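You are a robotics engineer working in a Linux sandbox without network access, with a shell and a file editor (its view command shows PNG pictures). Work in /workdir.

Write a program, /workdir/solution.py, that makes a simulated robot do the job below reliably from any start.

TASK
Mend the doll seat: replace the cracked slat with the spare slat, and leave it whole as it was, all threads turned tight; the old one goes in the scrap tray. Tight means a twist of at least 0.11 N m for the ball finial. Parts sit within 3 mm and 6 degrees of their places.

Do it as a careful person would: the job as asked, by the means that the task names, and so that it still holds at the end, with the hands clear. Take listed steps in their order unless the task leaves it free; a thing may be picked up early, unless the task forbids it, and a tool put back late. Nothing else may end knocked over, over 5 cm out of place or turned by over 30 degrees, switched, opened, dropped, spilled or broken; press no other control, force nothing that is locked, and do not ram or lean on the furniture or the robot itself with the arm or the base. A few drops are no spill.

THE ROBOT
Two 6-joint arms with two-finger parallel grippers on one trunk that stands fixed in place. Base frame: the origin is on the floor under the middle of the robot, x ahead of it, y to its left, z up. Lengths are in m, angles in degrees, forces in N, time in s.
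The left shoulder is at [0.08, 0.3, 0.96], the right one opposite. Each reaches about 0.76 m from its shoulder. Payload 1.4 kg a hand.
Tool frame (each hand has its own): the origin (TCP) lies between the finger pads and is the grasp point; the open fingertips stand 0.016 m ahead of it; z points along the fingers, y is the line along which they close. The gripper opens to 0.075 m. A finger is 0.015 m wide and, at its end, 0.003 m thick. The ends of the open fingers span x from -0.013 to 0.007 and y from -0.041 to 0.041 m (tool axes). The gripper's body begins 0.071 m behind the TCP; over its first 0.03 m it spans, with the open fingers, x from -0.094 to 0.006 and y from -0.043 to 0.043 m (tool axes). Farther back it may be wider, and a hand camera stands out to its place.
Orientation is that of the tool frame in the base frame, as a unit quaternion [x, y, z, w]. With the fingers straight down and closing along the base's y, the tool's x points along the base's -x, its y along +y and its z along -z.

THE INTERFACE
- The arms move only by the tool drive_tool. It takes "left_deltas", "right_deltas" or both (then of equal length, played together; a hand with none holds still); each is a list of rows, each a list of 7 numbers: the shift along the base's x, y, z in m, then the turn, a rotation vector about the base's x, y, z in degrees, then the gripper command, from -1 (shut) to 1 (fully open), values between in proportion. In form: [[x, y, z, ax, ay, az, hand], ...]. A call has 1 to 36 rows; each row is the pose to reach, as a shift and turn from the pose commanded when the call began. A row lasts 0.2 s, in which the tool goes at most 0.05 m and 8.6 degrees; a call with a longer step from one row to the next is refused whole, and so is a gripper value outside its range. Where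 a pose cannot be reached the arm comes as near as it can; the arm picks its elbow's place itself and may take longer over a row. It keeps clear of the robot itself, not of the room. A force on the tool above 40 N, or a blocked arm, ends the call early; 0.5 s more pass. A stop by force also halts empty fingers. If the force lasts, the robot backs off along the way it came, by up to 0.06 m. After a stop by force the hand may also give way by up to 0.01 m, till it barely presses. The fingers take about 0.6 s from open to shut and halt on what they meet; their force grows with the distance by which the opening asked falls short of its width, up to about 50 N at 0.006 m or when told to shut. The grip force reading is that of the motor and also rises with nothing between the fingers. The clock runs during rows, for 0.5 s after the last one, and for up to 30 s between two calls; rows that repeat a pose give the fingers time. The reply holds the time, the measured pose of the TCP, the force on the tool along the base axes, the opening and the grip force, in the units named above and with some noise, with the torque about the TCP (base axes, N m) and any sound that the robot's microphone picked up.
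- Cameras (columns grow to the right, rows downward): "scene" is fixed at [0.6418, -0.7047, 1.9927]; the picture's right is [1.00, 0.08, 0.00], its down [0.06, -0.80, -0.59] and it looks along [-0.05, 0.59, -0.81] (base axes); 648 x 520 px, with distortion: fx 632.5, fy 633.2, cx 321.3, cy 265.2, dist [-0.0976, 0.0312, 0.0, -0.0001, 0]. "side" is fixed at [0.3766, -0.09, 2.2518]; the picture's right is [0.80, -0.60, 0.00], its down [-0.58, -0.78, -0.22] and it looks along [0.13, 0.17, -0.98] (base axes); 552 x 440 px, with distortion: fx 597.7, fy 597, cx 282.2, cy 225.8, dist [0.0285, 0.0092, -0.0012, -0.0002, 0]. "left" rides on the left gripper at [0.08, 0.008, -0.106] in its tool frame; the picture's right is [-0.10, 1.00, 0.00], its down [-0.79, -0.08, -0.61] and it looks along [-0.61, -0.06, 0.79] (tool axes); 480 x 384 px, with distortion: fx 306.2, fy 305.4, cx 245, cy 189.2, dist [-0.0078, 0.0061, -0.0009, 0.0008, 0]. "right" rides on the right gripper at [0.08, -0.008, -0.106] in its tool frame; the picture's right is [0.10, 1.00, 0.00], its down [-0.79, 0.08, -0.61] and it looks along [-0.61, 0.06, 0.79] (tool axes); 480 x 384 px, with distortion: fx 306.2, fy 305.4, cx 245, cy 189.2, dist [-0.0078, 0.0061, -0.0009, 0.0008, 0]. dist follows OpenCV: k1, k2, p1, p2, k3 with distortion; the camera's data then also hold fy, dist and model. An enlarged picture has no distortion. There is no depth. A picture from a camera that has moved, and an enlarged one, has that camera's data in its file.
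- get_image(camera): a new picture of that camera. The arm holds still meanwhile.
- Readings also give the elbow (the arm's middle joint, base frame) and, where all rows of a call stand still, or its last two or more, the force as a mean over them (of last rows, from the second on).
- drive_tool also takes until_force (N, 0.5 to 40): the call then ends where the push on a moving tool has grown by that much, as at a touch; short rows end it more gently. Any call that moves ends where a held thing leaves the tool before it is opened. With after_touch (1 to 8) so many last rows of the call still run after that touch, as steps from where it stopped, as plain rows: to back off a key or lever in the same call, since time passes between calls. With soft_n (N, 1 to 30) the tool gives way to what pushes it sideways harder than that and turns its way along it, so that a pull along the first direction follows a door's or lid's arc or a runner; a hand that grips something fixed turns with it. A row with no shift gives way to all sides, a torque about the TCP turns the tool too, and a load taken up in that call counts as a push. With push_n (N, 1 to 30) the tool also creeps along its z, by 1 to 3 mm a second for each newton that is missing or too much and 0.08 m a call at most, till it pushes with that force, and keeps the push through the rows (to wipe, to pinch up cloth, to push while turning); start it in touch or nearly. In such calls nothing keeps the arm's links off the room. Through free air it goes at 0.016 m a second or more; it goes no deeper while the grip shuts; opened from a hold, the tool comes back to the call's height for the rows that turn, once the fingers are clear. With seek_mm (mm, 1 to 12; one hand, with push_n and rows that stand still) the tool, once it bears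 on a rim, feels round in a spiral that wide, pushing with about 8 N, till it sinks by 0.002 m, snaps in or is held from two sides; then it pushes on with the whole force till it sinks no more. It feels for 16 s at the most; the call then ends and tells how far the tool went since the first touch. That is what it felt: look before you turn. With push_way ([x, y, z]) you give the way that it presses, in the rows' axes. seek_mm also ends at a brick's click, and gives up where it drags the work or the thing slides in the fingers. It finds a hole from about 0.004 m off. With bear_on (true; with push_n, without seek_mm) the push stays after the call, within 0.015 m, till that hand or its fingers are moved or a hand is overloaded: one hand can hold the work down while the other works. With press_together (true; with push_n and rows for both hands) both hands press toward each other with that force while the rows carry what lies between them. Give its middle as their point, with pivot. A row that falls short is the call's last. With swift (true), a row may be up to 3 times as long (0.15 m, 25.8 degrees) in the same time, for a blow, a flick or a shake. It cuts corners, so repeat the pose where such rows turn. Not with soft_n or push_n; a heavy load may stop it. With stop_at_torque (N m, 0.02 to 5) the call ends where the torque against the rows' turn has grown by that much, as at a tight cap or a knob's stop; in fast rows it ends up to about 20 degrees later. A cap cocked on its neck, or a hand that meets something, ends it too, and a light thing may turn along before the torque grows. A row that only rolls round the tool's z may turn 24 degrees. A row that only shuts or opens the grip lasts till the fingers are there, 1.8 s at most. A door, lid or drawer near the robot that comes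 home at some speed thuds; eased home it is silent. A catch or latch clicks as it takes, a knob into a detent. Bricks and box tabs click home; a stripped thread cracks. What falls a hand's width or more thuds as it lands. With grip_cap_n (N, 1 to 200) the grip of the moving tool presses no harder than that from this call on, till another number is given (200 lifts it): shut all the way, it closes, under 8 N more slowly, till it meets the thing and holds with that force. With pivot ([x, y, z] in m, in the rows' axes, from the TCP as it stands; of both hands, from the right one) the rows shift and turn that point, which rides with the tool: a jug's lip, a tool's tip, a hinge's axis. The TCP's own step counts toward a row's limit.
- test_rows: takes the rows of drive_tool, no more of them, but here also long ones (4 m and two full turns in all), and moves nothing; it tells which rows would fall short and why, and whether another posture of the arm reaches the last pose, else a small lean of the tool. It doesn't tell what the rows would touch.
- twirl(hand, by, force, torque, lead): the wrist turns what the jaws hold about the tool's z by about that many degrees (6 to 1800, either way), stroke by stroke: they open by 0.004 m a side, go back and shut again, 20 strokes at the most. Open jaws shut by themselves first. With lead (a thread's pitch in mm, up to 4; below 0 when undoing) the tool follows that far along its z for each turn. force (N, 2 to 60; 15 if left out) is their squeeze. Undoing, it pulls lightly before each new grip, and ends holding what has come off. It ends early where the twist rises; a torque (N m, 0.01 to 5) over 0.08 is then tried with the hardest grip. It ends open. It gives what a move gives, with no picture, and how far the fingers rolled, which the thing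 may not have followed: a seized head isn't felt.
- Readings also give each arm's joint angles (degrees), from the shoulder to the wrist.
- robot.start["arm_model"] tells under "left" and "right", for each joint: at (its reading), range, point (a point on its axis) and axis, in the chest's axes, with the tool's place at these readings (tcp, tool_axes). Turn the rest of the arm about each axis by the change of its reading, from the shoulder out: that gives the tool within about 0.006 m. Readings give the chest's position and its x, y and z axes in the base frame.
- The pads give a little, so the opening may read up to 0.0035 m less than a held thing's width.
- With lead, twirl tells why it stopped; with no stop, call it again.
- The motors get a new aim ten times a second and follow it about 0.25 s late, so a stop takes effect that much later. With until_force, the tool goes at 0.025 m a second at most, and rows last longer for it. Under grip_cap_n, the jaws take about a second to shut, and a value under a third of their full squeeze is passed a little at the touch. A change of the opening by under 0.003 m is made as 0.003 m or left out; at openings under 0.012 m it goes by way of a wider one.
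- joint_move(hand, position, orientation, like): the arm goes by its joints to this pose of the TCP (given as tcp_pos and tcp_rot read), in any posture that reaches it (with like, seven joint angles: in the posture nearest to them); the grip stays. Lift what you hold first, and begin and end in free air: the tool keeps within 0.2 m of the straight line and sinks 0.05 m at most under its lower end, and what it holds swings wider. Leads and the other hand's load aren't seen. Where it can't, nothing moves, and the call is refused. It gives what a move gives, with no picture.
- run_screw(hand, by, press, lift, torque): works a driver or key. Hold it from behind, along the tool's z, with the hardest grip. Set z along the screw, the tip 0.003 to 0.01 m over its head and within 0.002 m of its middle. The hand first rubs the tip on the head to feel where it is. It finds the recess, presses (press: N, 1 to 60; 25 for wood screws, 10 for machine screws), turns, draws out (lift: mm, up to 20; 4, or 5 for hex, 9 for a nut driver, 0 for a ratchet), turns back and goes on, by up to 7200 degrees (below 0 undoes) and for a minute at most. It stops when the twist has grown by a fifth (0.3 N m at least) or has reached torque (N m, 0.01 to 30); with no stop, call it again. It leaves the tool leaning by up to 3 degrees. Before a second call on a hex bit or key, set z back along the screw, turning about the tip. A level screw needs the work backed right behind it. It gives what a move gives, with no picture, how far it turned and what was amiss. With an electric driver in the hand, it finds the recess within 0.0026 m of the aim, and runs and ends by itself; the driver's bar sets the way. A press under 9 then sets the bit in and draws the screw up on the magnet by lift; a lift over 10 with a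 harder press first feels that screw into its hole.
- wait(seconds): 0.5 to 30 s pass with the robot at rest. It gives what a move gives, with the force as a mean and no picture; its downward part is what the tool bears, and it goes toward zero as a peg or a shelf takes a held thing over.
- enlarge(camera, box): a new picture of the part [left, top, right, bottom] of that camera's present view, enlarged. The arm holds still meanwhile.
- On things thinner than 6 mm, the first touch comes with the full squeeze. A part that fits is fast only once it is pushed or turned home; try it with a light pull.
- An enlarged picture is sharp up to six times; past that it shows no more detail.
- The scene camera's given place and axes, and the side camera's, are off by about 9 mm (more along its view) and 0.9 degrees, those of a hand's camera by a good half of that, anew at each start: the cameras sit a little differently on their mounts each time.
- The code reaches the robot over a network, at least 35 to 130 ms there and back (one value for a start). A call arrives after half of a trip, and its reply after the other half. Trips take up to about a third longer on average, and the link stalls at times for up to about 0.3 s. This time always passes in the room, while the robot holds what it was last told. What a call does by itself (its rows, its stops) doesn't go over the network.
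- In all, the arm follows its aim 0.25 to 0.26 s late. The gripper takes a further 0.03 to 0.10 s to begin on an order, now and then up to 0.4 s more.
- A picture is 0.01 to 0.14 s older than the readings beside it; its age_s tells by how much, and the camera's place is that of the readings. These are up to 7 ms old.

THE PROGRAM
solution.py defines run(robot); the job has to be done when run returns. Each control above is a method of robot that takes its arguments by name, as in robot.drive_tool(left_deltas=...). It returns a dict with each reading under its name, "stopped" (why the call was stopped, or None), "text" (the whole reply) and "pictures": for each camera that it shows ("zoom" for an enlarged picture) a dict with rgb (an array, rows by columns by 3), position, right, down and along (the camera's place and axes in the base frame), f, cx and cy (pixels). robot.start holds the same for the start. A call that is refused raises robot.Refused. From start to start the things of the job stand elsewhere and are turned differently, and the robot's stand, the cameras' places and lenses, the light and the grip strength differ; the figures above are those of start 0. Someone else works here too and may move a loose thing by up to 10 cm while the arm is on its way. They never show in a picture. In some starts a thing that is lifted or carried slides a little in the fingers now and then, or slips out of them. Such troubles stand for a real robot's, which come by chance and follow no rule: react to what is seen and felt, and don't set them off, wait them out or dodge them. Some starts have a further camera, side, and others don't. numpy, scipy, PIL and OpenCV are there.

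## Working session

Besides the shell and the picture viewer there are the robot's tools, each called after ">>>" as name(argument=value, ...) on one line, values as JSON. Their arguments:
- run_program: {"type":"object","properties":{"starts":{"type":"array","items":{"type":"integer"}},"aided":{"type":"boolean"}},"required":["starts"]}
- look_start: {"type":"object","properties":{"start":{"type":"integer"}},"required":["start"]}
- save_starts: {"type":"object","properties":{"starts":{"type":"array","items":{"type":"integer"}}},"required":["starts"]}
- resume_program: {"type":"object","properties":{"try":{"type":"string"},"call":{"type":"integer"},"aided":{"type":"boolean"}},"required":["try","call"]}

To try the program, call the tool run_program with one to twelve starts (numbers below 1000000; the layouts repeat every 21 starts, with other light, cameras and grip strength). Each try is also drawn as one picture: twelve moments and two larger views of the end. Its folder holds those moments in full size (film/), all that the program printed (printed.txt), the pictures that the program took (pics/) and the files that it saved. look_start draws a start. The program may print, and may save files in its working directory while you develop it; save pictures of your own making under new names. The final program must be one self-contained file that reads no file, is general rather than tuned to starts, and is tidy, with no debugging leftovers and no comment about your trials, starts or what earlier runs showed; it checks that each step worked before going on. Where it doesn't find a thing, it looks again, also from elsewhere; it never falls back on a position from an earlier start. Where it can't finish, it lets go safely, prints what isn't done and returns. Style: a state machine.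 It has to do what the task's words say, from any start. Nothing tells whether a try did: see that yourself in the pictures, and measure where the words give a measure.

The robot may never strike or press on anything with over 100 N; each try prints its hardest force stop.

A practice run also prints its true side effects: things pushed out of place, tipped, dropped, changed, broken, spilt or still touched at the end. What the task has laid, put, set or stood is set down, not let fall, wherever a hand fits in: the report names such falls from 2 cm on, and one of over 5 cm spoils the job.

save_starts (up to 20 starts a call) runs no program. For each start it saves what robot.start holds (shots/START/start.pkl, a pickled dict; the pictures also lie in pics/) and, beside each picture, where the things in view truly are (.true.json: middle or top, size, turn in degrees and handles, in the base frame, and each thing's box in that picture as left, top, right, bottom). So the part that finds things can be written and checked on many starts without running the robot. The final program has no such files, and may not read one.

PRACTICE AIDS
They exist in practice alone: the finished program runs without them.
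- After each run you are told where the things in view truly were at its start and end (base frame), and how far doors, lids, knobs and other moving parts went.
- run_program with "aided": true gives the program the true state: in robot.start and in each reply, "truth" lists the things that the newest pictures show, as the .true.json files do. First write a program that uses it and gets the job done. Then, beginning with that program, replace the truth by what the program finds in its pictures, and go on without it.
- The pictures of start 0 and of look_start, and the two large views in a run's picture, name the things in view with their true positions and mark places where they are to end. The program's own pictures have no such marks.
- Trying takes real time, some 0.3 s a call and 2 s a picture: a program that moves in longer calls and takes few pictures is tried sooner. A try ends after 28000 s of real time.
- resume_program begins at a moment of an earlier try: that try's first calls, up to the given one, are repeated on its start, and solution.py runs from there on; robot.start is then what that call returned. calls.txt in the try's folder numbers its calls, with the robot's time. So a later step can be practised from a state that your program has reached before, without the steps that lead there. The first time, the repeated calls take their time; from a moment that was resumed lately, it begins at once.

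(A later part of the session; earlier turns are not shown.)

```bash
cd /workdir/dev; cat p6_work.py
```

```text
# ---------------------------------------------------------------- working with one hand

TIGHT, THREAD_RATE = 0.21, 0.013    # the twist aimed for, in N m, and its rise for each degree
HARD, GENTLE = 50, 20               # the usual grip, and the one for a thread that runs freely, in N
PRESS = 20                          # the push that keeps the seat from turning along, in N
EASY = 10                           # degrees left to the joints' limits that count as ample
MARGIN = 0.018                      # how much wider than a part the fingers open


def azimuth(arm, position):
    out = position - arm.chain.points[0]
    return np.arctan2(out[1], out[0]) / DEG


def likely_stud(spots, depths, slant):
    """Where a stud most likely is, by how deep its tip came into the mouth of a finial that landed at these spots."""
    x, y = np.meshgrid(np.arange(-5, 6, 0.1), np.arange(-1, 1.05, 0.1))
    cost = (x / slant - 0.4) ** 2 / 0.7 ** 2 + y ** 2 / 0.25 ** 2
    for spot, depth in zip(spots / MM, depths / MM):
        off = np.hypot(x - spot[0], y - spot[1])
        cost += np.minimum((depth - np.clip(1.2 - 0.65 * off, 0, 1)) ** 2 / 0.35 ** 2, 4) + 3 * np.exp(-4 * off ** 2)
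    return np.array([x.flat[cost.argmin()], y.flat[cost.argmin()]]) * MM


class Stroke:
    """A turn of the hand about the upright through the ball between its fingers, as far as the arm can go."""

    def __init__(self, arm, ball, angle, pull):
        grasp = arm.tool
        centre = carry(grasp, carry(inverse(grasp), ball) * [1, 0, 1])
        self.arm, self.sense, self.done = arm, np.sign(angle), 0.0
        self.angles, self.path = [0.0], [arm.joints()]
        for part in np.linspace(0, 1, int(abs(angle) / 2.5) + 2)[1:]:
            axis = shift(*centre + part * (pull + [0, 0, PITCH * angle / 360])) @ turn(z=part * angle)
            angles = arm.angles_for(axis @ shift(*-centre) @ grasp, self.path[-1])
            if arm.chain.room(angles) < 0.5:
                break
            self.angles.append(part * abs(angle))
            self.path.append(angles)
        if self.angles[-1] < abs(angle) / 4:
            raise Trouble(f"the {arm.side} arm has no room to turn")

    @property
    def finished(self):
        return abs(self.done) >= self.angles[-1]

    def advance(self, angle, press, ease=False):
        """Turn on by so many degrees at the most while pressing down; gives the twist felt."""
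        begin = abs(self.done)
        end = min(begin + abs(angle), self.angles[-1])
        marks = np.linspace(begin, end, int((end - begin) / 7.4) + 2)
        path = np.transpose([np.interp(marks, self.angles, joint) for joint in np.transpose(self.path)])
        self.arm.bear(path, press, ease)
        self.done = self.sense * end
        return self.arm.reading("moment")[2]


class Worker:
    """What one hand can do with the parts, checked by its camera."""

    def __init__(self, arm, scene, rest):
        self.arm, self.scene, self.rest_view = arm, scene, rest
        self.focus = None

    @property
    def load(self):
        """The part in this hand, if any."""
        return next(iter(self.scene.held(self.arm)), None)

    def has_slipped(self):
        return self.load is not None and self.arm.opening < 0.35 * self.load.width(self.load.grip)

    def look(self, *details, blur=8.0, loose=None):
        if self.has_slipped():
            raise Trouble(f"the {self.load.name} has slipped out of the fingers")
        return self.scene.look(self.arm, self.focus, details, blur, loose)

    def tool_for(self, body, goal):
        """The tool pose that takes this body, which goes with the hand, to the goal."""
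        return goal @ inverse(body.world) @ self.arm.body.world

    # ---- getting about

    def leaned(self, tool, floor=0.0):
        """This pose, leaned outward till the arm reaches it and lifted till the fingers and their load clear a floor."""
        arm, load = self.arm, self.load
        out = turn(z=azimuth(arm, tool[:3, 3]))
        inward = np.sign(wrap(heading(out) - heading(tool) - 180))
        hanging = [np.array([[0, 0, 0.02], [-0.095, 0, -0.055], [0.106, 0, -0.097]])]
        hanging = np.concatenate(hanging + [carry(load.local, solid.points) for solid in (load.shape if load else ())])
        for yaw, lean in product((0, 10, 25), range(0, 60, 3)):
            frame = out @ turn(y=-lean) @ inverse(out) @ turn(z=inward * yaw) @ pose(matrix=tool[:3, :3])
            frame[:3, 3] = *tool[:2, 3], max(tool[2, 3], floor - carry(frame, hanging)[:, 2].min())
            if arm.room(frame) > 3:
                return frame
        raise Trouble(f"the {arm.side} arm cannot reach {tool[:3, 3].round(3)}")

    def aloft(self, tool):
        """A pose over this one, clear of the trunk, from which the hand and its load pass over the seat."""
        out = (tool[:3, 3] - self.arm.chain.points[0]) * [1, 1, 0]
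        return self.leaned(shift(*out * max(0.0, 0.23 / np.linalg.norm(out) - 1)) @ tool, SEAT_TOP + 0.025)

    def fly(self, goal):
        """Go up, and across by the joints to a pose over the goal."""
        arm = self.arm
        path = arm.plan([self.aloft(arm.tool)], 0.12)
        over = arm.angles_for(self.aloft(goal))
        count = int(np.abs(over - path[-1]).max() / (6 * DEG)) + 1
        arm.go(path + list(np.linspace(path[-1], over, count + 1)[1:]))
        arm.anchor()

    def travel(self, goal, focus):
        """Come down to a pose that follows what the camera sees of the focus."""
        self.focus = focus
        self.fly(goal())
        self.look(blur=16.0)
        self.arm.move(self.leaned(goal()), speed=0.12)
        self.look(blur=12.0)

    def take_up(self, bearing, distance, height, yaw):
        """Go to a pose given round the shoulder."""
        self.fly(shift(*self.arm.chain.points[0][:2], height) @ turn(z=bearing) @ shift(distance) @ fingers_down(yaw))

    def rest(self):
        self.take_up(*self.rest_view)

    def tour(self, views):
        """A picture from each of these poses."""
        shots = []
        for view in views:
            self.take_up(*view)
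            shots.append(self.arm.shoot())
        return shots

    def align(self, body, goal, tolerance, reach=0.0, details=(), rise=1.5 * MM):
        """Bring the hand, or the part in it, to a pose that follows what the camera sees."""
        arm = self.arm
        for _ in range(14):
            miss = gap(body.world, goal())
            off, lean = np.linalg.norm(miss[:2]) + reach * abs(miss[5]), np.linalg.norm(miss[3:5]) / DEG
            note("align", mmdeg(miss))  # dev
            if off < tolerance and abs(miss[2]) < rise and lean < 2.0:
                return
            if off > 5 * MM or abs(miss[2]) > max(rise, 4 * MM) or lean > 2.0:
                arm.move(self.tool_for(body, goal()), speed=0.04)
            elif tilt(arm.tool) < 130:
                arm.nudge(arm.plan([self.tool_for(body, goal())], 1.0)[-1] - arm.joints())
            else:
                arm.nudge(self.wrist_step(body, miss * [1, 1, 1, 0, 0, reach > 0], abs(miss[2]) > 0.7 * rise))
            self.look(*details, blur=5.0)
        if np.linalg.norm(gap(body.world, goal())[:3]) > tolerance + rise + 3 * MM:
            raise Trouble(f"the {arm.side} hand does not get where it should")

    def swing(self, body, drop):
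        """The shift to the side that sinking by this much will take back."""
        way = self.arm.jacobian(body.world[:3, 3])[:3, 1]
        return shift(*way[:2] / way[2] * drop)

    def wrist_step(self, body, miss, with_shoulder=False):
        """The change of the wrist's joints that makes good a small miss in place and heading; the shoulder mends height."""
        rows, joints = ([0, 1, 2, 5], [1, 3, 4, 5]) if with_shoulder else ([0, 1, 5], [3, 4, 5])
        change = np.zeros(6)
        change[joints] = np.linalg.solve(self.arm.jacobian(body.world[:3, 3])[np.ix_(rows, joints)], miss[rows])
        return change / max(1.0, np.abs(change).max() / (5 * DEG))

    # ---- choosing grips and places

    def reach(self, grip, frames):
        """Degrees left to the joints' limits where the hand holds something in these poses by this grip."""
        return min(self.arm.room(raised(frame @ grip, rise)) for frame in frames for rise in (0, 0.012))

    def suits(self, part, grip, frames):
        """Whether the hand reaches the part in these poses by this grip without touching anything else."""
        return self.reach(grip, frames) > 3 and all(
            self.scene.clearance(frame @ grip, part.width(grip) + MARGIN, ignore=[part]) > 2 * MM for frame in frames)

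    def lifts(self, part, grip, frame):
        """Whether this grip takes the part off the table at this pose."""
        if not self.suits(part, grip, [frame, raised(frame, 0.03)]):
            return False
        try:
            return self.arm.permits([self.leaned(raised(frame @ grip, rise)) for rise in (0.2, 0.1, 0.05, 0)])
        except Trouble:
            return False

    def seat_grips(self, part, home):
        """The grips that take the part between this place in the seat and the seat's top, the easy ones first."""
        frames = part.course(self.scene.seat.world @ home)
        grips = [grip for grip in part.kind.grips if self.suits(part, grip, frames)]
        return sorted(grips, key=lambda grip: -min(EASY, self.reach(grip, frames)))

    def table_grips(self, part, frame):
        """Grips for the part in this pose on the table: those that serve for what comes next, and makeshifts."""
        if part.kind is not FINIALS:
            if upright(frame):
                return [grip for home in part.homes for grip in self.seat_grips(part, home)], END_GRIPS
            return part.kind.edges[:6], part.kind.edges[6:]
        if upright(frame):
            out = azimuth(self.arm, frame[:3, 3]) - heading(frame)
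            return [[ball_grip(out + yaw, pitch) for yaw in (0, 30, -30, 60, -60, 90, -90)]
                    for pitch in (self.sweep(part)[0], 0)]
        return [[ball_grip(yaw, sense * pitch, 0.005) for pitch in pitches for yaw, sense in ((0, 1), (180, -1))]
                for pitches in ((34, 40, 45), (60, 77, 95, 110))]

    def home_for(self, part):
        """The place in the seat, one or the other way round, to which the hand can take the part that it holds."""
        seat, homes = self.scene.seat.world, part.homes
        if part.kind is FINIALS:
            pitch, _, yaw = self.sweep(part)
            if abs(np.arcsin(-part.grip[2, 0]) / DEG - pitch) > 15:
                return None
            homes = [part.home @ turn(z=yaw - back + 180 - heading(seat) - heading(part.grip)) for back in (0, 10, 25)]
        return next((home for home in homes if self.suits(part, part.grip, part.course(seat @ home))), None)

    def places(self, part):
        """Poses in which the part in the hand could be set aside, the better ones first."""
        stand = self.scene.stand.world
        if part.kind is FINIALS:
            rims = [(x, y, STAND_TOP) for x in (0.093, -0.093) for y in (0.09, 0.025, -0.09)]
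            spots = [(x, y, 0) for y in (0.315, 0.28, 0.24, 0.2) for x in (0.11, 0.04, -0.03, 0.18)]
            rims, spots = ([shift(*spot) @ turn(z=azimuth(self.arm, spot)) for spot in carry(stand, group)]
                           for group in (rims, spots))
            facing = turn(z=180 - heading(part.grip))
            standing = [spot @ turn(z=yaw) @ facing
                        for spot in rims * bool(tilt(part.grip) > 165) + spots for yaw in (0, 30, -30, 60, -60)]
            rolled = turn(z=90 - np.arctan2(part.grip[1, 1], part.grip[0, 1]) / DEG)
            lying = [spot @ turn(z=yaw) @ part.kind.lying @ turn(z=sense) @ rolled
                     for spot in spots for yaw in (180, 120, -120, 90, -90) for sense in (0, 180)]
            return standing + lying if tilt(part.grip) > 130 else lying
        lanes = [(x, y, 0) for y in (0.245, 0.2, 0.16) for x in (0.04, 0, 0.08)]
        if by_edges(part.grip):
            lanes += [(x, y, 0) for y in (0.3, 0.22, 0.1) for x in (0.04, 0.2)]
            return [stand @ shift(*lane) @ turn(z=yaw) @ part.kind.lying @ turn(z=sense)
                    for lane in lanes for yaw in (0, 180, 30, 210) for sense in (0, 180)]
        lanes += [(x, y, STAND_TOP) for y in (0.127, -0.127) for x in (0, -0.02, 0.02)] + [(0.04, 0.29, 0)]
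        return [stand @ shift(*lane) @ turn(z=sense) for lane in lanes for sense in (0, 180)]

    def free_places(self, part):
        """The places, roomy ones first, where the hand sets down its part and takes it again by a grip that serves."""
        scene = self.scene
        others = [thing for thing in scene.things if thing.status == PARKED and thing is not scene.stand]

        def cramped(place):
            hand = hand_bodies(place @ part.grip, part.width(part.grip) + MARGIN) + [Body(place @ part.grip, FOREARM)]
            return -int(clearance(hand + [Body(place, part.shape)], [scene.seat], 0.03) / 0.0149)

        for place in sorted(self.places(part), key=cramped):
            apart = min(clearance([Body(place, part.shape)], [other]) - 0.015 * (other in scene.finials) for other in others)
            if (apart > 0.012 and self.lifts(part, part.grip, place)
                    and any(self.lifts(part, grip, place) for grip in self.table_grips(part, place)[0])):
                yield place

    def work_place(self):
        """Where the seat should stand for the work: where it is, unless the arm hardly gets over it there."""
        scene, seat = self.scene, self.scene.seat.world
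        middle = shift(*carry(seat, SEAT_MIDDLE))
        inward = turn(z=azimuth(self.arm, seat[:3, 3]))[:3, 0]

        def ease(place):
            if clearance([Body(place, FRAME)], [scene.stand, scene.tray]) < 0.015 and place is not seat:
                return -90.0
            return min(EASY, *(max(self.reach(grip, part.course(place @ part.home)) for grip in part.kind.grips[:4])
                               for part in (scene.rail, scene.slats[0])))

        steps = [(0.02, 0), (0.02, 10), (0.03, 18), (0.06, 18), (0.1, 18)]
        return max([seat] + [shift(*-way * inward) @ middle @ turn(z=yaw) @ inverse(middle) @ seat
                             for way, angle in steps for yaw in (angle, -angle)], key=ease)

    # ---- taking and setting down

    def close_on(self, part, grip):
        """Grip the part where it is."""
        arm = self.arm
        arm.set_opening(part.width(grip) + MARGIN)
        self.travel(lambda: raised(part.world @ grip, 0.03), part.landmark)
        self.align(arm.body, lambda: self.leaned(raised(part.world @ grip, 0.025)), 3 * MM, rise=8 * MM)
        arm.move(part.world @ grip, speed=0.05)
        self.look()
        self.align(arm.body, lambda: part.world @ grip, 1.0 * MM, 0.03)
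        if by_edges(grip):
            arm.touch_down()
        self.clasp(part, grip)
        self.look()

    def clasp(self, part, grip, force=HARD):
        if abs(self.arm.close(force) - part.width(grip) + 1.5 * MM) > 3.5 * MM:
< truncated lines 289-406 >
...e tray")
        arm.set_opening(arm.opening + MARGIN + 4 * MM)
        slat.hang(SCRAPPED, None, None)
        arm.move(arm.tool @ shift(z=-0.015), self.leaned(raised(arm.tool @ shift(z=-0.03), 0.05)), speed=0.05)

    def take_over(self, part, grip):
        """Grip the part that the other hand holds out."""
        arm, self.focus = self.arm, part
        arm.set_opening(part.width(grip) + 2 * MARGIN)
        self.fly(part.world @ grip @ shift(z=-0.08))
        self.look(blur=24.0)
        for distance in (0.04, 0.0):
            arm.move(part.world @ grip @ shift(z=-distance), speed=0.05)
            self.look()
        self.align(arm.body, lambda: part.world @ grip, 3 * MM, rise=2.5 * MM)
        self.clasp(part, grip)
        self.look()
        self.hold(part)

    def withdraw(self):
        """Open the empty hand a little more, back it off whatever it is near and take it to its rest."""
        arm = self.arm
        arm.set_opening(arm.opening + MARGIN * (1.0 if tilt(arm.tool) > 130 else 1.8))
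        arm.move(self.leaned(arm.tool @ shift(z=-0.06)), speed=0.06)
        self.rest()

    def slide_seat(self, place):
        """Take the seat by its top rail and slide it to this place."""
        arm, scene, rail = self.arm, self.scene, self.scene.rail
        frames = [rail.world, place @ rail.home]
        grips = [grip for grip in SEAT_GRIPS if self.suits(rail, grip, frames[:1])]
        if not grips:
            raise Trouble("the seat is out of reach")
        self.close_on(rail, max(grips, key=lambda grip: min(EASY, self.reach(grip, frames))))
        riding = inverse(arm.tool) @ scene.seat.world
        arm.move(raised(place @ inverse(riding), 1 * MM), speed=0.02)
        arm.relax()
        now = arm.tool @ riding
        scene.seat.place(on_table(*now[:2, 3], heading(now)), sigma=scene.seat.sigma)
        self.let_go(rail, scene.put_home)
        tr(arm.link, "frame")  # dev

    # ---- looking the seat over

    def face_seat(self, choice):
        """Look at the seat's back from one of the sides that the arm reaches; gives the fit with an enlargement."""
        arm, seat = self.arm, self.scene.seat
        middle = shift(*carry(seat.world, [0, 0, 0.118]))
        tools = [middle @ fingers_down(heading(seat.world) + side + askew, 25) @ shift(0.017, 0, -0.15)
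                 for askew in (0, -20, 20, -35, 35) for side in (-90, 90)]
        tools = [tool for tool in tools if arm.room(tool) > 8] or tools
        self.focus = seat
        self.fly(tools[choice % len(tools)])
        self.look(blur=16.0)
        return self.look((seat, (0, 0, 0.118), 2.5))

    # ---- putting parts into the seat

    def enter(self, part, home):
        """Start the bar in the hand into its grooves or on to its studs."""
        arm, scene, kind = self.arm, self.scene, part.kind
        away = turn(z=180 * (part.grip[0, 0] > 0))
        clear = STUD_TOP - kind.entry + 0.007

        def over(height, cocked=np.eye(4)):
            frame = raised(home, kind.entry + height - home[2, 3])
            return scene.seat.world @ frame @ away @ cocked @ inverse(away)

        def ends():
            """How high over the entry the part's two ends are."""
            return carry(inverse(over(0)) @ part.world, [(-kind.reach, 0, 0), (kind.reach, 0, 0)])[:, 2]

        def poised(x, y):
            return self.swing(part, ends().min()) @ over(0.003, shift(x * MM, y * MM) @ kind.lead)

        self.travel(lambda: self.tool_for(part, over(clear + 0.007)), scene.seat)
        self.measure(part)
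        for offset in kind.offsets:
            self.align(part, lambda: over(clear), 1.5 * MM, kind.reach, rise=3 * MM)
            arm.move(self.tool_for(part, over(0.004, kind.lead)), speed=0.02)
            self.measure(part)
            self.align(part, partial(poised, *offset), 0.3 * MM, kind.reach, self.details(part))
            push = np.zeros(6)
            if kind is SLATS:
                arm.sink(ends().min() + 4.5 * MM)
                self.measure(part)
                note("half", mmdeg(gap(over(0), part.world)), ends() * 1e3); tr(arm.link, part.name[-4:], "frame")  # dev
                push = self.wrist_step(part, np.r_[(part.world @ away)[:3, 0] * 5 * MM, 0, 0, 0])
            arm.sink(ends().max() + 7 * MM, push)
            self.measure(part)
            note("sunk", offset, mmdeg(gap(np.eye(4), inverse(over(0) @ away) @ part.world @ away)), ends() * 1e3); tr(arm.link, part.name[-4:], "frame")  # dev
            if ends().max() < -3.5 * MM:
                return
            arm.move(raised(arm.tool, 0.008), speed=0.02)
            arm.move(self.tool_for(part, over(clear)), speed=0.02)
            self.measure(part)
        raise Trouble(f"the {part.name} does not go in")

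    def perch(self, finial, home):
        """Set the finial on its stud: each time that it lands on the stud's tip, see how far off it is and hop over."""
        arm, scene, landings, sights = self.arm, self.scene, [], []
        away = turn(z=heading(finial.grip) + 180)

        def over(height):
            return scene.seat.world @ raised(home, STUD_TOP + height - home[2, 3]) @ away

        def poised():
            return self.swing(finial, 0.007) @ over(0.008) @ shift(0, 2 * MM) @ inverse(away)

        self.travel(lambda: self.tool_for(finial, raised(poised(), 0.008)), scene.seat)
        self.measure(finial)
        self.align(finial, poised, 1.2 * MM, rise=2.5 * MM)
        for _ in range(18):
            arm.touch_down()
            self.measure(finial)
            eye, foot = carry(inverse(over(0)), [carry(arm.body.world, arm.mount[:3, 3]), finial.world[:3, 3]])
            slant = (foot - eye)[:2] / (eye - foot)[2]
            landings.append(arm.joints())
            sights.append(foot[:2] + slant * foot[2])
            levels = np.array([carry(arm.forward(angles)[0], finial.local[:3, 3])[2] for angles in landings])
            depths = np.maximum(np.percentile(levels, 80) - levels, 0)
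            spots = sights + depths[:, None] * slant
            aim = likely_stud(spots, depths, slant[0])
            note("PECK", foot * 1e3, "spot", spots[-1] * 1e3, "cot %.2f drop %.2f" % (slant[0], 1e3 * depths[-1]), "next", aim * 1e3); tr(arm.link, "finial", "frame")  # dev
            caught = len(sights) > 2 and np.ptp(sights[-3:], axis=0).max() < 0.5 * MM and sights[-1][0] < -2 * MM * slant[0]
            if abs(foot[1]) < 1.2 * MM and (caught or depths[-1] > 1.8 * MM):
                return
            arm.nudge(np.eye(6)[1] * 4.5 * MM / arm.jacobian(finial.world[:3, 3])[2, 1])
            arm.nudge(self.wrist_step(finial, np.r_[over(0)[:3, :2] @ (aim - spots[-1]), 0, 0, 0]))
        raise Trouble(f"the {finial.name} does not go on its stud")

    def slide_home(self, part, home):
        """Lower the entered part to its place and let go of it."""
        arm, scene = self.arm, self.scene
        height = scene.on_seat(part)[2, 3] - home[2, 3]
        while height > 7 * MM:
            step = min(0.03, height - 2 * MM)
            arm.move(self.tool_for(part, scene.seat.world @ raised(home, height - step)), speed=0.03)
            self.look(blur=10.0)
            note("home", mmdeg(gap(home, scene.on_seat(part)))); tr(arm.link, part.name[-4:], "frame")  # dev
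            height, before = scene.on_seat(part)[2, 3] - home[2, 3], height
            if before - height < step / 4:
                raise Trouble(f"the {part.name} sticks on its way down")
        arm.touch_down()
        self.look()
        note("home", mmdeg(gap(home, scene.on_seat(part)))); tr(arm.link, part.name[-4:], "frame")  # dev
        if scene.on_seat(part)[2, 3] - home[2, 3] > 8 * MM:
            raise Trouble(f"the {part.name} sticks short of its place")
        self.let_go(part, scene.put_home)

    # ---- threads

    def sweep(self, finial):
        """The pitch of the hand that gives the longest stroke round this finial, with the stroke's two headings."""
        arm, seat, best = self.arm, self.scene.seat.world, None
        frames = [shift(*raised(seat @ finial.home, rise)[:3, 3]) for rise in (0, 0.018)]
        middle = azimuth(arm, frames[0][:3, 3])
        for pitch in (0, 10, 20, 30, 36):
            half = 0
            while half < 85 and all(arm.at_ease(frame @ ball_grip(middle + side * (half + 5), pitch))
                                    for frame in frames for side in (-1, 0, 1)):
                half += 5
            if best is None or half > best[0] + 5:
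                best = half, pitch
            if half >= 80:
                break
        return best[1], middle - best[0], middle + best[0]

    def surround(self, finial, sense):
        """Bring the open fingers about the ball, ready for a stroke in this sense; gives the stroke's angle."""
        arm, scene = self.arm, self.scene
        pitch, *ends = self.sweep(finial)
        if ends[1] - ends[0] < 30:
            raise Trouble(f"the {finial.name} is out of reach")
        yaw = ends[0] if sense > 0 else ends[1]

        def round_ball(angle):
            return shift(*finial.world[:3, 3]) @ ball_grip(angle, pitch)

        if np.linalg.norm(arm.tool[:3, 3] - carry(finial.world, BALL)) > 0.02:
            arm.set_opening(0.04)
            self.travel(lambda: raised(round_ball(yaw), 0.03), scene.seat)
        else:
            arm.set_opening(0.037)
            out = azimuth(arm, finial.world[:3, 3])
            now = out + wrap(heading(arm.tool) + 180 - out)
            arm.move(*map(round_ball, np.linspace(now, yaw, int(abs(now - yaw) / 7.4) + 2)[1:]))
            self.look()
        self.align(arm.body, lambda: round_ball(yaw), 2.0 * MM, rise=3.0 * MM)
        note("height", round(finial.local[2, 3] * 1e3, 2), round(finial.undone * 1e3, 2), pitch, round(ends[1] - ends[0])); tr(arm.link, "finial", "frame")  # dev
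        return sense * (ends[1] - ends[0])

    def stroke(self, finial, angle, force):
        """Grip the finial for a turn, which also draws the seat back if it has wandered."""
        self.clasp(finial, np.eye(4), force)
        pull = (carry(self.scene.work_place, finial.home[:3, 3]) - finial.world[:3, 3]) * [1, 1, 0]
        length = np.clip(np.linalg.norm(pull) - 2.5 * MM, 0, (6 if 1 * MM < finial.undone < THREAD - 1.5 * MM else 3) * MM)
        length *= finial.undone > 0.3 * MM
        return Stroke(self.arm, carry(finial.world, BALL), angle, pull * length / (np.linalg.norm(pull) + 1e-9))

    def turned(self, finial, angle):
        """Book a turn of the finial along its thread."""
        finial.undone += PITCH * angle / 360
        lowest = finial.home[2, 3]
        self.scene.put_home(finial, np.clip(finial.local[2, 3] + PITCH * angle / 360, lowest, lowest + THREAD))

    def unscrew(self, finial):
        """Turn the finial off its stud; ends with it in the hand."""
        for _ in range(100):
            angle = self.surround(finial, 1)
            still_on = 360 * (THREAD - 0.22 * MM - finial.undone) / PITCH
            if 15 < still_on < angle < still_on + 100:
                angle = still_on
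            stroke = self.stroke(finial, angle, HARD if finial.tight else GENTLE)
            if finial.tight:
                stroke.advance(0.5, PRESS)
                stroke.advance(20, PRESS)
                finial.tight = False
            stroke.advance(angle, 2, ease=True)
            self.turned(finial, stroke.done)
            if finial.undone > THREAD - 0.5 * MM and self.comes_off(finial):
                return self.clasp(finial, finial.grip)
            finial.tight = finial.undone > THREAD + 0.2 * MM
            if finial.undone > 1.7 * THREAD:
                break
        finial.undone = THREAD / 2
        raise Trouble(f"the {finial.name} does not come off")

    def comes_off(self, finial):
        """Whether the gripped finial is off its thread; if it may be, a small lift shows whether the seat stays behind."""
        arm, scene, lowest = self.arm, self.scene, finial.home[2, 3]
        self.look()
        before, begin = finial.local[2, 3], arm.tool
        for _ in range(2):
            self.measure(finial)
        seen = scene.on_seat(finial)[2, 3] - lowest
        note("seen", round(finial.undone * 1e3, 2), mmdeg(gap(finial.home, scene.on_seat(finial)))[:3]); tr(arm.link, "finial", "frame")  # dev
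        if finial.undone > THREAD - 0.18 * MM or seen > THREAD + 2.2 * MM:
            arm.move(raised(arm.tool, 0.008), speed=0.02)
            height = scene.apart(finial, self.look(*self.details(finial), blur=12.0))[2, 3] - lowest
            note("lift", round(height * 1e3, 1)); tr(arm.link, "finial", "frame")  # dev
            if height > min(seen + 3 * MM, THREAD + 5 * MM):
                return True
            arm.move(begin, speed=0.02)
        scene.put_home(finial, before)
        return False

    def start_thread(self, finial):
        """Give the entered finial its first turn before the fingers leave it."""
        self.scene.put_home(finial, finial.home[2, 3] + THREAD)
        finial.undone = THREAD
        _, *ends = self.sweep(finial)
        stroke = self.stroke(finial, ends[0] - ends[1], GENTLE)
        stroke.advance(ends[1] - ends[0], 4, ease=True)
        self.turned(finial, stroke.done)

    def screw(self, finial):
        """Turn the finial down its stud till it is tight, and leave it."""
        while finial.undone > 1.0 * MM:
            angle = max(self.surround(finial, -1), -360 * (finial.undone - 0.9 * MM) / PITCH)
            stroke = self.stroke(finial, angle, GENTLE)
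            stroke.advance(angle, 4, ease=True)
            self.turned(finial, stroke.done)
        angles, idle = self.idle_twist(finial)
        while not finial.tight:
            if finial.undone < -4 * MM:
                raise Trouble(f"the {finial.name} does not get tight")
            stroke, felt = self.stroke(finial, self.surround(finial, -1), HARD), [0.0]
            while not stroke.finished and not finial.tight:
                twist = stroke.advance(np.clip((TIGHT - felt[-1]) / THREAD_RATE * 0.7, 2.5, 12), PRESS)
                felt.append(twist - np.interp(-stroke.done, angles, idle))
                finial.tight = min(felt[-2:]) > 0.85 * TIGHT and felt[-1] > TIGHT
            note("felt", round(stroke.done), np.array(felt[1:]))  # dev
            self.arm.relax()
            self.turned(finial, stroke.done)
        self.let_go(finial, self.scene.put_home)
        tr(self.arm.link, "finial", "frame")  # dev

    def idle_twist(self, finial):
        """What the wrist's own friction reads along a stroke with open fingers, by angle."""
        angle = self.surround(finial, -1)
        stroke, readings = Stroke(self.arm, carry(finial.world, BALL), angle, np.zeros(3)), []
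        while not stroke.finished:
            twist = stroke.advance(12, 0)
            readings.append((-stroke.done, twist))
        note("idle", np.array(readings)[:, 1])  # dev
        return np.transpose(readings)
```

>>> run_program(starts=[3,10,11,14,12,13,15,16,19,20,0,2], aided=true)

```text
start 3: the program ran to its end; ended at 2350 s after 1625 calls; force stops 0; side effects: none; picture: runs/054_start3/film.png
truly, at the start (base frame, m): doll seat frame middle [0.446, 0.089, 0.815], turned -19.0 degrees; spare slat middle [0.291, 0.289, 0.746], turned -40.0 degrees; back slat middle [0.465, 0.145, 0.835], turned -19.0 degrees; back slat middle [0.465, 0.145, 0.869], turned -19.0 degrees; top rail middle [0.465, 0.145, 0.903], turned -19.0 degrees; ball finial middle [0.396, 0.168, 0.916], turned -19.0 degrees; ball finial middle [0.533, 0.122, 0.916], turned -19.0 degrees; cracked slat middle [0.465, 0.145, 0.801], turned -19.0 degrees; scrap top [0.737, -0.176, 0.724], turned -66.0 degrees; slat stand middle [0.311, 0.312, 0.73], turned -40.0 degrees; scrap tray middle [0.737, -0.176, 0.737], turned -66.0 degrees
truly, at the end (base frame, m): doll seat frame middle [0.451, 0.114, 0.815], turned -28.0 degrees; spare slat middle [0.48, 0.166, 0.801], turned -28.0 degrees; back slat middle [0.48, 0.166, 0.835], turned -29.0 degrees; back slat middle [0.479, 0.166, 0.869], turned -29.0 degrees; top rail middle [0.479, 0.165, 0.903], turned -28.0 degrees; ball finial middle [0.443, 0.322, 0.744], turned -2.0 degrees; ball finial middle [0.549, 0.526, 0.731], turned -141.0 degrees; cracked slat middle [0.759, -0.165, 0.728], turned 106.0 degrees; scrap top [0.735, -0.177, 0.724], turned -65.0 degrees; slat stand middle [0.311, 0.313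, 0.73], turned -40.0 degrees
fetch: the left arm was stopped: stopped in row 7 (left hand): the held thing left the tool; the commanded pose is now the measured one
fit: the left arm was stopped: stopped in row 5 (left hand): the held thing left the tool; the commanded pose is now the measured one
fetch: the left finial is not to be seen
fetch: the left hand does not get where it should
fetch: the left hand does not get where it should
recover: the left arm was stopped: stopped in row 6 (left hand): the arm was blocked; the commanded pose is now the measured one
recover: the left arm was stopped: stopped in row 8 (left hand): the arm was blocked (forearm on something outside); the commanded pose is now the measured one
recover: the left arm was stopped: stopped in row 9 (left hand): the arm was blocked (forearm on something outside); the commanded pose is now the measured one
recover: the left arm was stopped: stopped in row 9 (left hand): the arm was blocked (forearm on something outside); the commanded pose is now the measured one
Not done: the right finial is not in its place; the left finial is not in its place; the right finial is not tight; the left finial is not tight

start 10: the program ran to its end; ended at 2424 s after 1559 calls; force stops 0; side effects: none; picture: runs/054_start10/film.png
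truly, at the start (base frame, m): doll seat frame middle [0.393, 0.081, 0.815], turned -80.0 degrees; spare slat middle [0.201, 0.386, 0.746], turned -48.0 degrees; back slat middle [0.451, 0.091, 0.835], turned -80.0 degrees; back slat middle [0.451, 0.091, 0.869], turned -80.0 degrees; top rail middle [0.451, 0.091, 0.903], turned -80.0 degrees; ball finial middle [0.438, 0.162, 0.916], turned -80.0 degrees; ball finial middle [0.464, 0.021, 0.916], turned -80.0 degrees; cracked slat middle [0.451, 0.091, 0.801], turned -80.0 degrees; scrap top [0.671, -0.062, 0.724], turned -37.0 degrees; slat stand middle [0.224, 0.406, 0.73], turned -48.0 degrees; scrap tray middle [0.671, -0.062, 0.737], turned -37.0 degrees
truly, at the end (base frame, m): doll seat frame middle [0.389, 0.084, 0.815], turned -79.0 degrees; spare slat middle [0.447, 0.095, 0.801], turned -79.0 degrees; back slat middle [0.446, 0.095, 0.835], turned -79.0 degrees; back slat middle [0.447, 0.096, 0.869], turned -79.0 degrees; top rail middle [0.446, 0.096, 0.903], turned -79.0 degrees; ball finial middle [0.433, 0.166, 0.916], turned -5.0 degrees; ball finial middle [0.461, 0.025, 0.916], turned -63.0 degrees; cracked slat middle [0.671, -0.065, 0.728], turned 116.0 degrees; scrap top [0.671, -0.061, 0.724], turned -38.0 degrees; slat stand middle [0.224, 0.407, 0.73], turned -47.0 degrees
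Done: the seat is mended.

start 11: the program ran to its end; ended at 1868 s after 1314 calls; force stops 0; side effects: dc finial1 on the floor; picture: runs/054_start11/film.png
truly, at the start (base frame, m): doll seat frame middle [0.436, 0.141, 0.815], turned -60.0 degrees; spare slat middle [0.209, 0.38, 0.746], turned -54.0 degrees; back slat middle [0.487, 0.171, 0.835], turned -60.0 degrees; back slat middle [0.487, 0.171, 0.869], turned -60.0 degrees; top rail middle [0.487, 0.171, 0.903], turned -60.0 degrees; ball finial middle [0.451, 0.233, 0.916], turned -60.0 degrees; ball finial middle [0.524, 0.109, 0.916], turned -60.0 degrees; cracked slat middle [0.487, 0.171, 0.801], turned -60.0 degrees; scrap top [0.664, -0.035, 0.724], turned -7.0 degrees; slat stand middle [0.233, 0.398, 0.73], turned -54.0 degrees; scrap tray middle [0.664, -0.035, 0.737], turned -7.0 degrees
truly, at the end (base frame, m): doll seat frame middle [0.432, 0.143, 0.815], turned -60.0 degrees; spare slat middle [0.482, 0.172, 0.801], turned -60.0 degrees; back slat middle [0.483, 0.172, 0.835], turned -60.0 degrees; back slat middle [0.482, 0.172, 0.869], turned -60.0 degrees; top rail middle [0.484, 0.172, 0.903], turned -60.0 degrees; ball finial middle [0.363, 0.375, 0.744], turned -41.0 degrees; ball finial middle [0.205, -0.478, 0.012], turned -143.0 degrees; cracked slat middle [0.672, -0.037, 0.728], turned 113.0 degrees; scrap top [0.667, -0.034, 0.724], turned -7.0 degrees; slat stand middle [0.234, 0.398, 0.73], turned -54.0 degrees
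tighten: the left finial is not between the fingers
search: the left finial is not to be seen
fetch: the left finial is out of reach
fetch: the left finial is out of reach
fetch: the left finial is out of reach
fetch: the left finial is out of reach
Not done: the right finial is not in its place; the left finial is not in its place; the right finial is not tight; the left finial is not tight

start 14: the program ran to its end; ended at 2247 s after 1566 calls; force stops 0; side effects: none; picture: runs/054_start14/film.png
truly, at the start (base frame, m): doll seat frame middle [0.436, 0.119, 0.815], turned -87.0 degrees; spare slat middle [0.27, 0.366, 0.746], turned -61.0 degrees; back slat middle [0.495, 0.122, 0.835], turned -87.0 degrees; back slat middle [0.495, 0.122, 0.869], turned -87.0 degrees; top rail middle [0.495, 0.122, 0.903], turned -87.0 degrees; ball finial middle [0.492, 0.194, 0.916], turned -87.0 degrees; ball finial middle [0.498, 0.05, 0.916], turned -87.0 degrees; cracked slat middle [0.495, 0.122, 0.801], turned -87.0 degrees; scrap top [0.691, -0.104, 0.724], turned -23.0 degrees; slat stand middle [0.296, 0.381, 0.73], turned -61.0 degrees; scrap tray middle [0.691, -0.104, 0.737], turned -23.0 degrees
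truly, at the end (base frame, m): doll seat frame middle [0.441, 0.12, 0.815], turned -88.0 degrees; spare slat middle [0.5, 0.122, 0.801], turned 92.0 degrees; back slat middle [0.5, 0.122, 0.835], turned -88.0 degrees; back slat middle [0.5, 0.123, 0.869], turned -88.0 degrees; top rail middle [0.5, 0.123, 0.903], turned -88.0 degrees; ball finial middle [0.497, 0.195, 0.916], turned -35.0 degrees; ball finial middle [0.503, 0.051, 0.916], turned 7.0 degrees; cracked slat middle [0.705, -0.095, 0.728], turned 107.0 degrees; scrap top [0.694, -0.102, 0.724], turned -24.0 degrees; slat stand middle [0.297, 0.381, 0.73], turned -61.0 degrees
Done: the seat is mended.

start 12: the program ran to its end; ended at 1779 s after 1219 calls; force stops 0; side effects: none; picture: runs/054_start12/film.png
truly, at the start (base frame, m): doll seat frame middle [0.456, 0.121, 0.815], turned -70.0 degrees; spare slat middle [0.311, 0.411, 0.746], turned -58.0 degrees; back slat middle [0.512, 0.141, 0.835], turned -70.0 degrees; back slat middle [0.512, 0.141, 0.869], turned -70.0 degrees; top rail middle [0.512, 0.141, 0.903], turned -70.0 degrees; ball finial middle [0.487, 0.209, 0.916], turned -70.0 degrees; ball finial middle [0.537, 0.073, 0.916], turned -70.0 degrees; cracked slat middle [0.512, 0.141, 0.801], turned -70.0 degrees; scrap top [0.715, 0.013, 0.724], turned -45.0 degrees; slat stand middle [0.336, 0.427, 0.73], turned -58.0 degrees
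truly, at the end (base frame, m): doll seat frame middle [0.444, 0.091, 0.815], turned -48.0 degrees; spare slat middle [0.488, 0.13, 0.801], turned 132.0 degrees; back slat middle [0.488, 0.13, 0.835], turned -48.0 degrees; back slat middle [0.488, 0.13, 0.869], turned -48.0 degrees; top rail middle [0.487, 0.13, 0.903], turned -48.0 degrees; ball finial middle [0.465, 0.395, 0.744], turned -45.0 degrees; ball finial middle [0.599, 0.539, 0.735], turned 165.0 degrees; cracked slat middle [0.708, 0.011, 0.728], turned 112.0 degrees; scrap top [0.72, 0.017, 0.724], turned -45.0 degrees; slat stand middle [0.337, 0.427, 0.73], turned -58.0 degrees
fetch: the left finial is not to be seen
fetch: the left hand does not get where it should
fetch: the left hand does not get where it should
fetch: the left hand does not get where it should
Not done: the right finial is not in its place; the left finial is not in its place; the right finial is not tight; the left finial is not tight; the seat is not back where it stood

start 13: the program ran to its end; ended at 2187 s after 1426 calls; force stops 0; side effects: none; picture: runs/054_start13/film.png
truly, at the start (base frame, m): doll seat frame middle [0.411, 0.13, 0.815], turned -63.0 degrees; spare slat middle [0.21, 0.308, 0.746], turned -60.0 degrees; back slat middle [0.464, 0.157, 0.835], turned -63.0 degrees; back slat middle [0.464, 0.157, 0.869], turned -63.0 degrees; top rail middle [0.464, 0.157, 0.903], turned -63.0 degrees; ball finial middle [0.431, 0.221, 0.916], turned -63.0 degrees; ball finial middle [0.497, 0.094, 0.916], turned -63.0 degrees; cracked slat middle [0.464, 0.157, 0.801], turned -63.0 degrees; scrap top [0.632, -0.151, 0.724], turned -40.0 degrees; slat stand middle [0.236, 0.323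, 0.73], turned -60.0 degrees; scrap tray middle [0.632, -0.151, 0.737], turned -40.0 degrees
truly, at the end (base frame, m): 
Done: the seat is mended.

start 15: the program ran to its end; ended at 2327 s after 1569 calls; force stops 0; side effects: none; picture: runs/054_start15/film.png
truly, at the start (base frame, m): doll seat frame middle [0.485, 0.122, 0.815], turned -7.0 degrees; spare slat middle [0.275, 0.286, 0.746], turned -52.0 degrees; back slat middle [0.493, 0.18, 0.835], turned -7.0 degrees; back slat middle [0.493, 0.18, 0.869], turned -7.0 degrees; top rail middle [0.493, 0.18, 0.903], turned -7.0 degrees; ball finial middle [0.421, 0.189, 0.916], turned -7.0 degrees; ball finial middle [0.564, 0.171, 0.916], turned -7.0 degrees; cracked slat middle [0.493, 0.18, 0.801], turned -7.0 degrees; scrap top [0.76, -0.163, 0.724], turned -45.0 degrees; slat stand middle [0.298, 0.304, 0.73], turned -52.0 degrees; scrap tray middle [0.76, -0.163, 0.737], turned -45.0 degrees
truly, at the end (base frame, m): doll seat frame middle [0.483, 0.135, 0.815], turned -14.0 degrees; spare slat middle [0.497, 0.192, 0.801], turned -14.0 degrees; back slat middle [0.497, 0.192, 0.835], turned -14.0 degrees; back slat middle [0.497, 0.192, 0.869], turned -13.0 degrees; top rail middle [0.498, 0.193, 0.903], turned -14.0 degrees; ball finial middle [0.427, 0.209, 0.916], turned 100.0 degrees; ball finial middle [0.567, 0.175, 0.916], turned 9.0 degrees; cracked slat middle [0.774, -0.175, 0.728], turned 84.0 degrees; scrap top [0.753, -0.167, 0.724], turned -42.0 degrees; slat stand middle [0.299, 0.305, 0.73], turned -52.0 degrees
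fit: the middle slat sticks on its way down
fit: the middle slat sticks on its way down
Done: the seat is mended.

start 16: the program ran to its end; ended at 2154 s after 1410 calls; force stops 0; side effects: none; picture: runs/054_start16/film.png
truly, at the start (base frame, m): doll seat frame middle [0.429, 0.099, 0.815], turned -64.0 degrees; spare slat middle [0.22, 0.299, 0.746], turned -38.0 degrees; back slat middle [0.482, 0.125, 0.835], turned -64.0 degrees; back slat middle [0.482, 0.125, 0.869], turned -64.0 degrees; top rail middle [0.482, 0.125, 0.903], turned -64.0 degrees; ball finial middle [0.45, 0.19, 0.916], turned -64.0 degrees; ball finial middle [0.514, 0.061, 0.916], turned -64.0 degrees; cracked slat middle [0.482, 0.125, 0.801], turned -64.0 degrees; scrap top [0.709, -0.148, 0.724], turned -77.0 degrees; slat stand middle [0.238, 0.322, 0.73], turned -38.0 degrees; scrap tray middle [0.709, -0.148, 0.737], turned -77.0 degrees
truly, at the end (base frame, m): doll seat frame middle [0.431, 0.106, 0.815], turned -66.0 degrees; spare slat middle [0.485, 0.129, 0.801], turned -66.0 degrees; back slat middle [0.485, 0.129, 0.835], turned -66.0 degrees; back slat middle [0.485, 0.13, 0.869], turned -66.0 degrees; top rail middle [0.485, 0.13, 0.903], turned -66.0 degrees; ball finial middle [0.456, 0.195, 0.916], turned 32.0 degrees; ball finial middle [0.515, 0.064, 0.916], turned -40.0 degrees; cracked slat middle [0.738, -0.126, 0.728], turned 103.0 degrees; scrap top [0.708, -0.149, 0.724], turned -76.0 degrees; slat stand middle [0.239, 0.323, 0.73], turned -38.0 degrees
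Done: the seat is mended.

start 19: the program ran to its end; ended at 2143 s after 1348 calls; force stops 0; side effects: none; picture: runs/054_start19/film.png
truly, at the start (base frame, m): doll seat frame middle [0.513, 0.309, 0.815], turned 12.0 degrees; spare slat middle [0.216, 0.444, 0.746], turned -63.0 degrees; back slat middle [0.501, 0.367, 0.835], turned 12.0 degrees; back slat middle [0.501, 0.367, 0.869], turned 12.0 degrees; top rail middle [0.501, 0.367, 0.903], turned 12.0 degrees; ball finial middle [0.43, 0.352, 0.916], turned 12.0 degrees; ball finial middle [0.571, 0.382, 0.916], turned 12.0 degrees; cracked slat middle [0.501, 0.367, 0.801], turned 12.0 degrees; scrap top [0.61, -0.006, 0.724], turned -46.0 degrees; slat stand middle [0.243, 0.457, 0.73], turned -63.0 degrees; scrap tray middle [0.61, -0.006, 0.737], turned -46.0 degrees
truly, at the end (base frame, m): doll seat frame middle [0.51, 0.315, 0.815], turned 11.0 degrees; spare slat middle [0.499, 0.373, 0.801], turned -170.0 degrees; back slat middle [0.498, 0.372, 0.835], turned 11.0 degrees; back slat middle [0.498, 0.372, 0.869], turned 11.0 degrees; top rail middle [0.498, 0.372, 0.903], turned 11.0 degrees; ball finial middle [0.428, 0.359, 0.916], turned 107.0 degrees; ball finial middle [0.569, 0.386, 0.916], turned 11.0 degrees; cracked slat middle [0.628, -0.02, 0.728], turned 113.0 degrees; scrap top [0.61, -0.007, 0.724], turned -46.0 degrees; slat stand middle [0.244, 0.458, 0.73], turned -63.0 degrees
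Done: the seat is mended.

start 20: the program ran to its end; ended at 1599 s after 1168 calls; force stops 0; side effects: none; picture: runs/054_start20/film.png
truly, at the start (base frame, m): doll seat frame middle [0.44, 0.114, 0.815], turned -101.0 degrees; spare slat middle [0.315, 0.363, 0.746], turned -49.0 degrees; back slat middle [0.498, 0.102, 0.835], turned -101.0 degrees; back slat middle [0.498, 0.102, 0.869], turned -101.0 degrees; top rail middle [0.498, 0.102, 0.903], turned -101.0 degrees; ball finial middle [0.512, 0.173, 0.916], turned -101.0 degrees; ball finial middle [0.484, 0.032, 0.916], turned -101.0 degrees; cracked slat middle [0.498, 0.102, 0.801], turned -101.0 degrees; scrap top [0.704, -0.069, 0.724], turned -26.0 degrees; slat stand middle [0.337, 0.383, 0.73], turned -49.0 degrees; scrap tray middle [0.704, -0.069, 0.737], turned -26.0 degrees
truly, at the end (base frame, m): doll seat frame middle [0.416, 0.121, 0.815], turned -90.0 degrees; spare slat middle [0.475, 0.121, 0.801], turned -90.0 degrees; back slat middle [0.475, 0.121, 0.835], turned -90.0 degrees; back slat middle [0.475, 0.122, 0.869], turned -90.0 degrees; top rail middle [0.475, 0.122, 0.903], turned -90.0 degrees; ball finial middle [0.47, 0.372, 0.744], turned -71.0 degrees; ball finial middle [0.643, 0.508, 0.735], turned -49.0 degrees; cracked slat middle [0.714, -0.062, 0.728], turned 105.0 degrees; scrap top [0.703, -0.07, 0.724], turned -26.0 degrees; slat stand middle [0.338, 0.383, 0.73], turned -49.0 degrees
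fetch: the left finial is out of reach
fetch: the left finial is out of reach
fetch: the left finial is out of reach
fetch: the left finial is out of reach
Not done: the right finial is not in its place; the left finial is not in its place; the right finial is not tight; the left finial is not tight

start 0: the program ran to its end; ended at 1353 s after 768 calls; force stops 0; side effects: none; picture: runs/054_start0/film.png
truly, at the start (base frame, m): doll seat frame middle [0.509, 0.222, 0.815], turned 30.0 degrees; spare slat middle [0.203, 0.344, 0.746], turned -63.0 degrees; back slat middle [0.479, 0.273, 0.835], turned 30.0 degrees; back slat middle [0.479, 0.273, 0.869], turned 30.0 degrees; top rail middle [0.479, 0.273, 0.903], turned 30.0 degrees; ball finial middle [0.417, 0.237, 0.916], turned 30.0 degrees; ball finial middle [0.542, 0.309, 0.916], turned 30.0 degrees; cracked slat middle [0.479, 0.273, 0.801], turned 30.0 degrees; scrap top [0.683, -0.094, 0.724], turned -41.0 degrees; slat stand middle [0.23, 0.358, 0.73], turned -63.0 degrees; scrap tray middle [0.683, -0.094, 0.737], turned -41.0 degrees
truly, at the end (base frame, m): doll seat frame middle [0.486, 0.538, 0.815], turned -28.0 degrees; spare slat middle [0.334, 0.428, 0.753], turned 25.0 degrees; back slat middle [0.394, 0.397, 0.737], turned -64.0 degrees; back slat middle [0.435, 0.415, 0.724], turned -61.0 degrees; top rail middle [0.466, 0.422, 0.736], turned -63.0 degrees; ball finial middle [0.273, 0.488, 0.744], turned 163.0 degrees; ball finial middle [0.57, 0.51, 0.732], turned -140.0 degrees; cracked slat middle [0.679, -0.058, 0.728], turned 112.0 degrees; scrap top [0.684, -0.094, 0.724], turned -41.0 degrees; slat stand middle [0.23, 0.358, 0.73], turned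 -63.0 degrees
remove: the seat is not to be seen
search: the seat is not to be seen
scrap: the cracked slat is not down in the tray
park: there is no room for the spare slat
park: there is no room for the spare slat
park: there is no room for the spare slat
park: there is no room for the spare slat
park: there is no room for the spare slat
Not done: the middle slat is not in its place; the top slat is not in its place; the top rail is not in its place; the right finial is not in its place; the left finial is not in its place; the spare slat is not in its place; the right finial is not tight; the left finial is not tight; the seat is not back where it stood

start 2: the program ran to its end; ended at 2445 s after 1679 calls; force stops 0; side effects: none; picture: runs/054_start2/film.png
truly, at the start (base frame, m): doll seat frame middle [0.501, 0.189, 0.815], turned -7.0 degrees; spare slat middle [0.256, 0.422, 0.746], turned -53.0 degrees; back slat middle [0.508, 0.248, 0.835], turned -7.0 degrees; back slat middle [0.508, 0.248, 0.869], turned -7.0 degrees; top rail middle [0.508, 0.248, 0.903], turned -7.0 degrees; ball finial middle [0.437, 0.257, 0.916], turned -7.0 degrees; ball finial middle [0.579, 0.239, 0.916], turned -7.0 degrees; cracked slat middle [0.508, 0.248, 0.801], turned -7.0 degrees; scrap top [0.688, -0.031, 0.724], turned -38.0 degrees; slat stand middle [0.28, 0.44, 0.73], turned -53.0 degrees; scrap tray middle [0.688, -0.031, 0.737], turned -38.0 degrees
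truly, at the end (base frame, m): doll seat frame middle [0.509, 0.203, 0.815], turned -12.0 degrees; spare slat middle [0.521, 0.261, 0.801], turned 168.0 degrees; back slat middle [0.52, 0.261, 0.835], turned -12.0 degrees; back slat middle [0.52, 0.261, 0.869], turned -12.0 degrees; top rail middle [0.52, 0.261, 0.903], turned -12.0 degrees; ball finial middle [0.451, 0.276, 0.916], turned 90.0 degrees; ball finial middle [0.592, 0.246, 0.916], turned 9.0 degrees; cracked slat middle [0.708, -0.02, 0.728], turned 118.0 degrees; scrap top [0.691, -0.029, 0.724], turned -38.0 degrees; slat stand middle [0.28, 0.441, 0.73], turned -53.0 degrees
fit: the left finial does not go on its stud
Done: the seat is mended.
```

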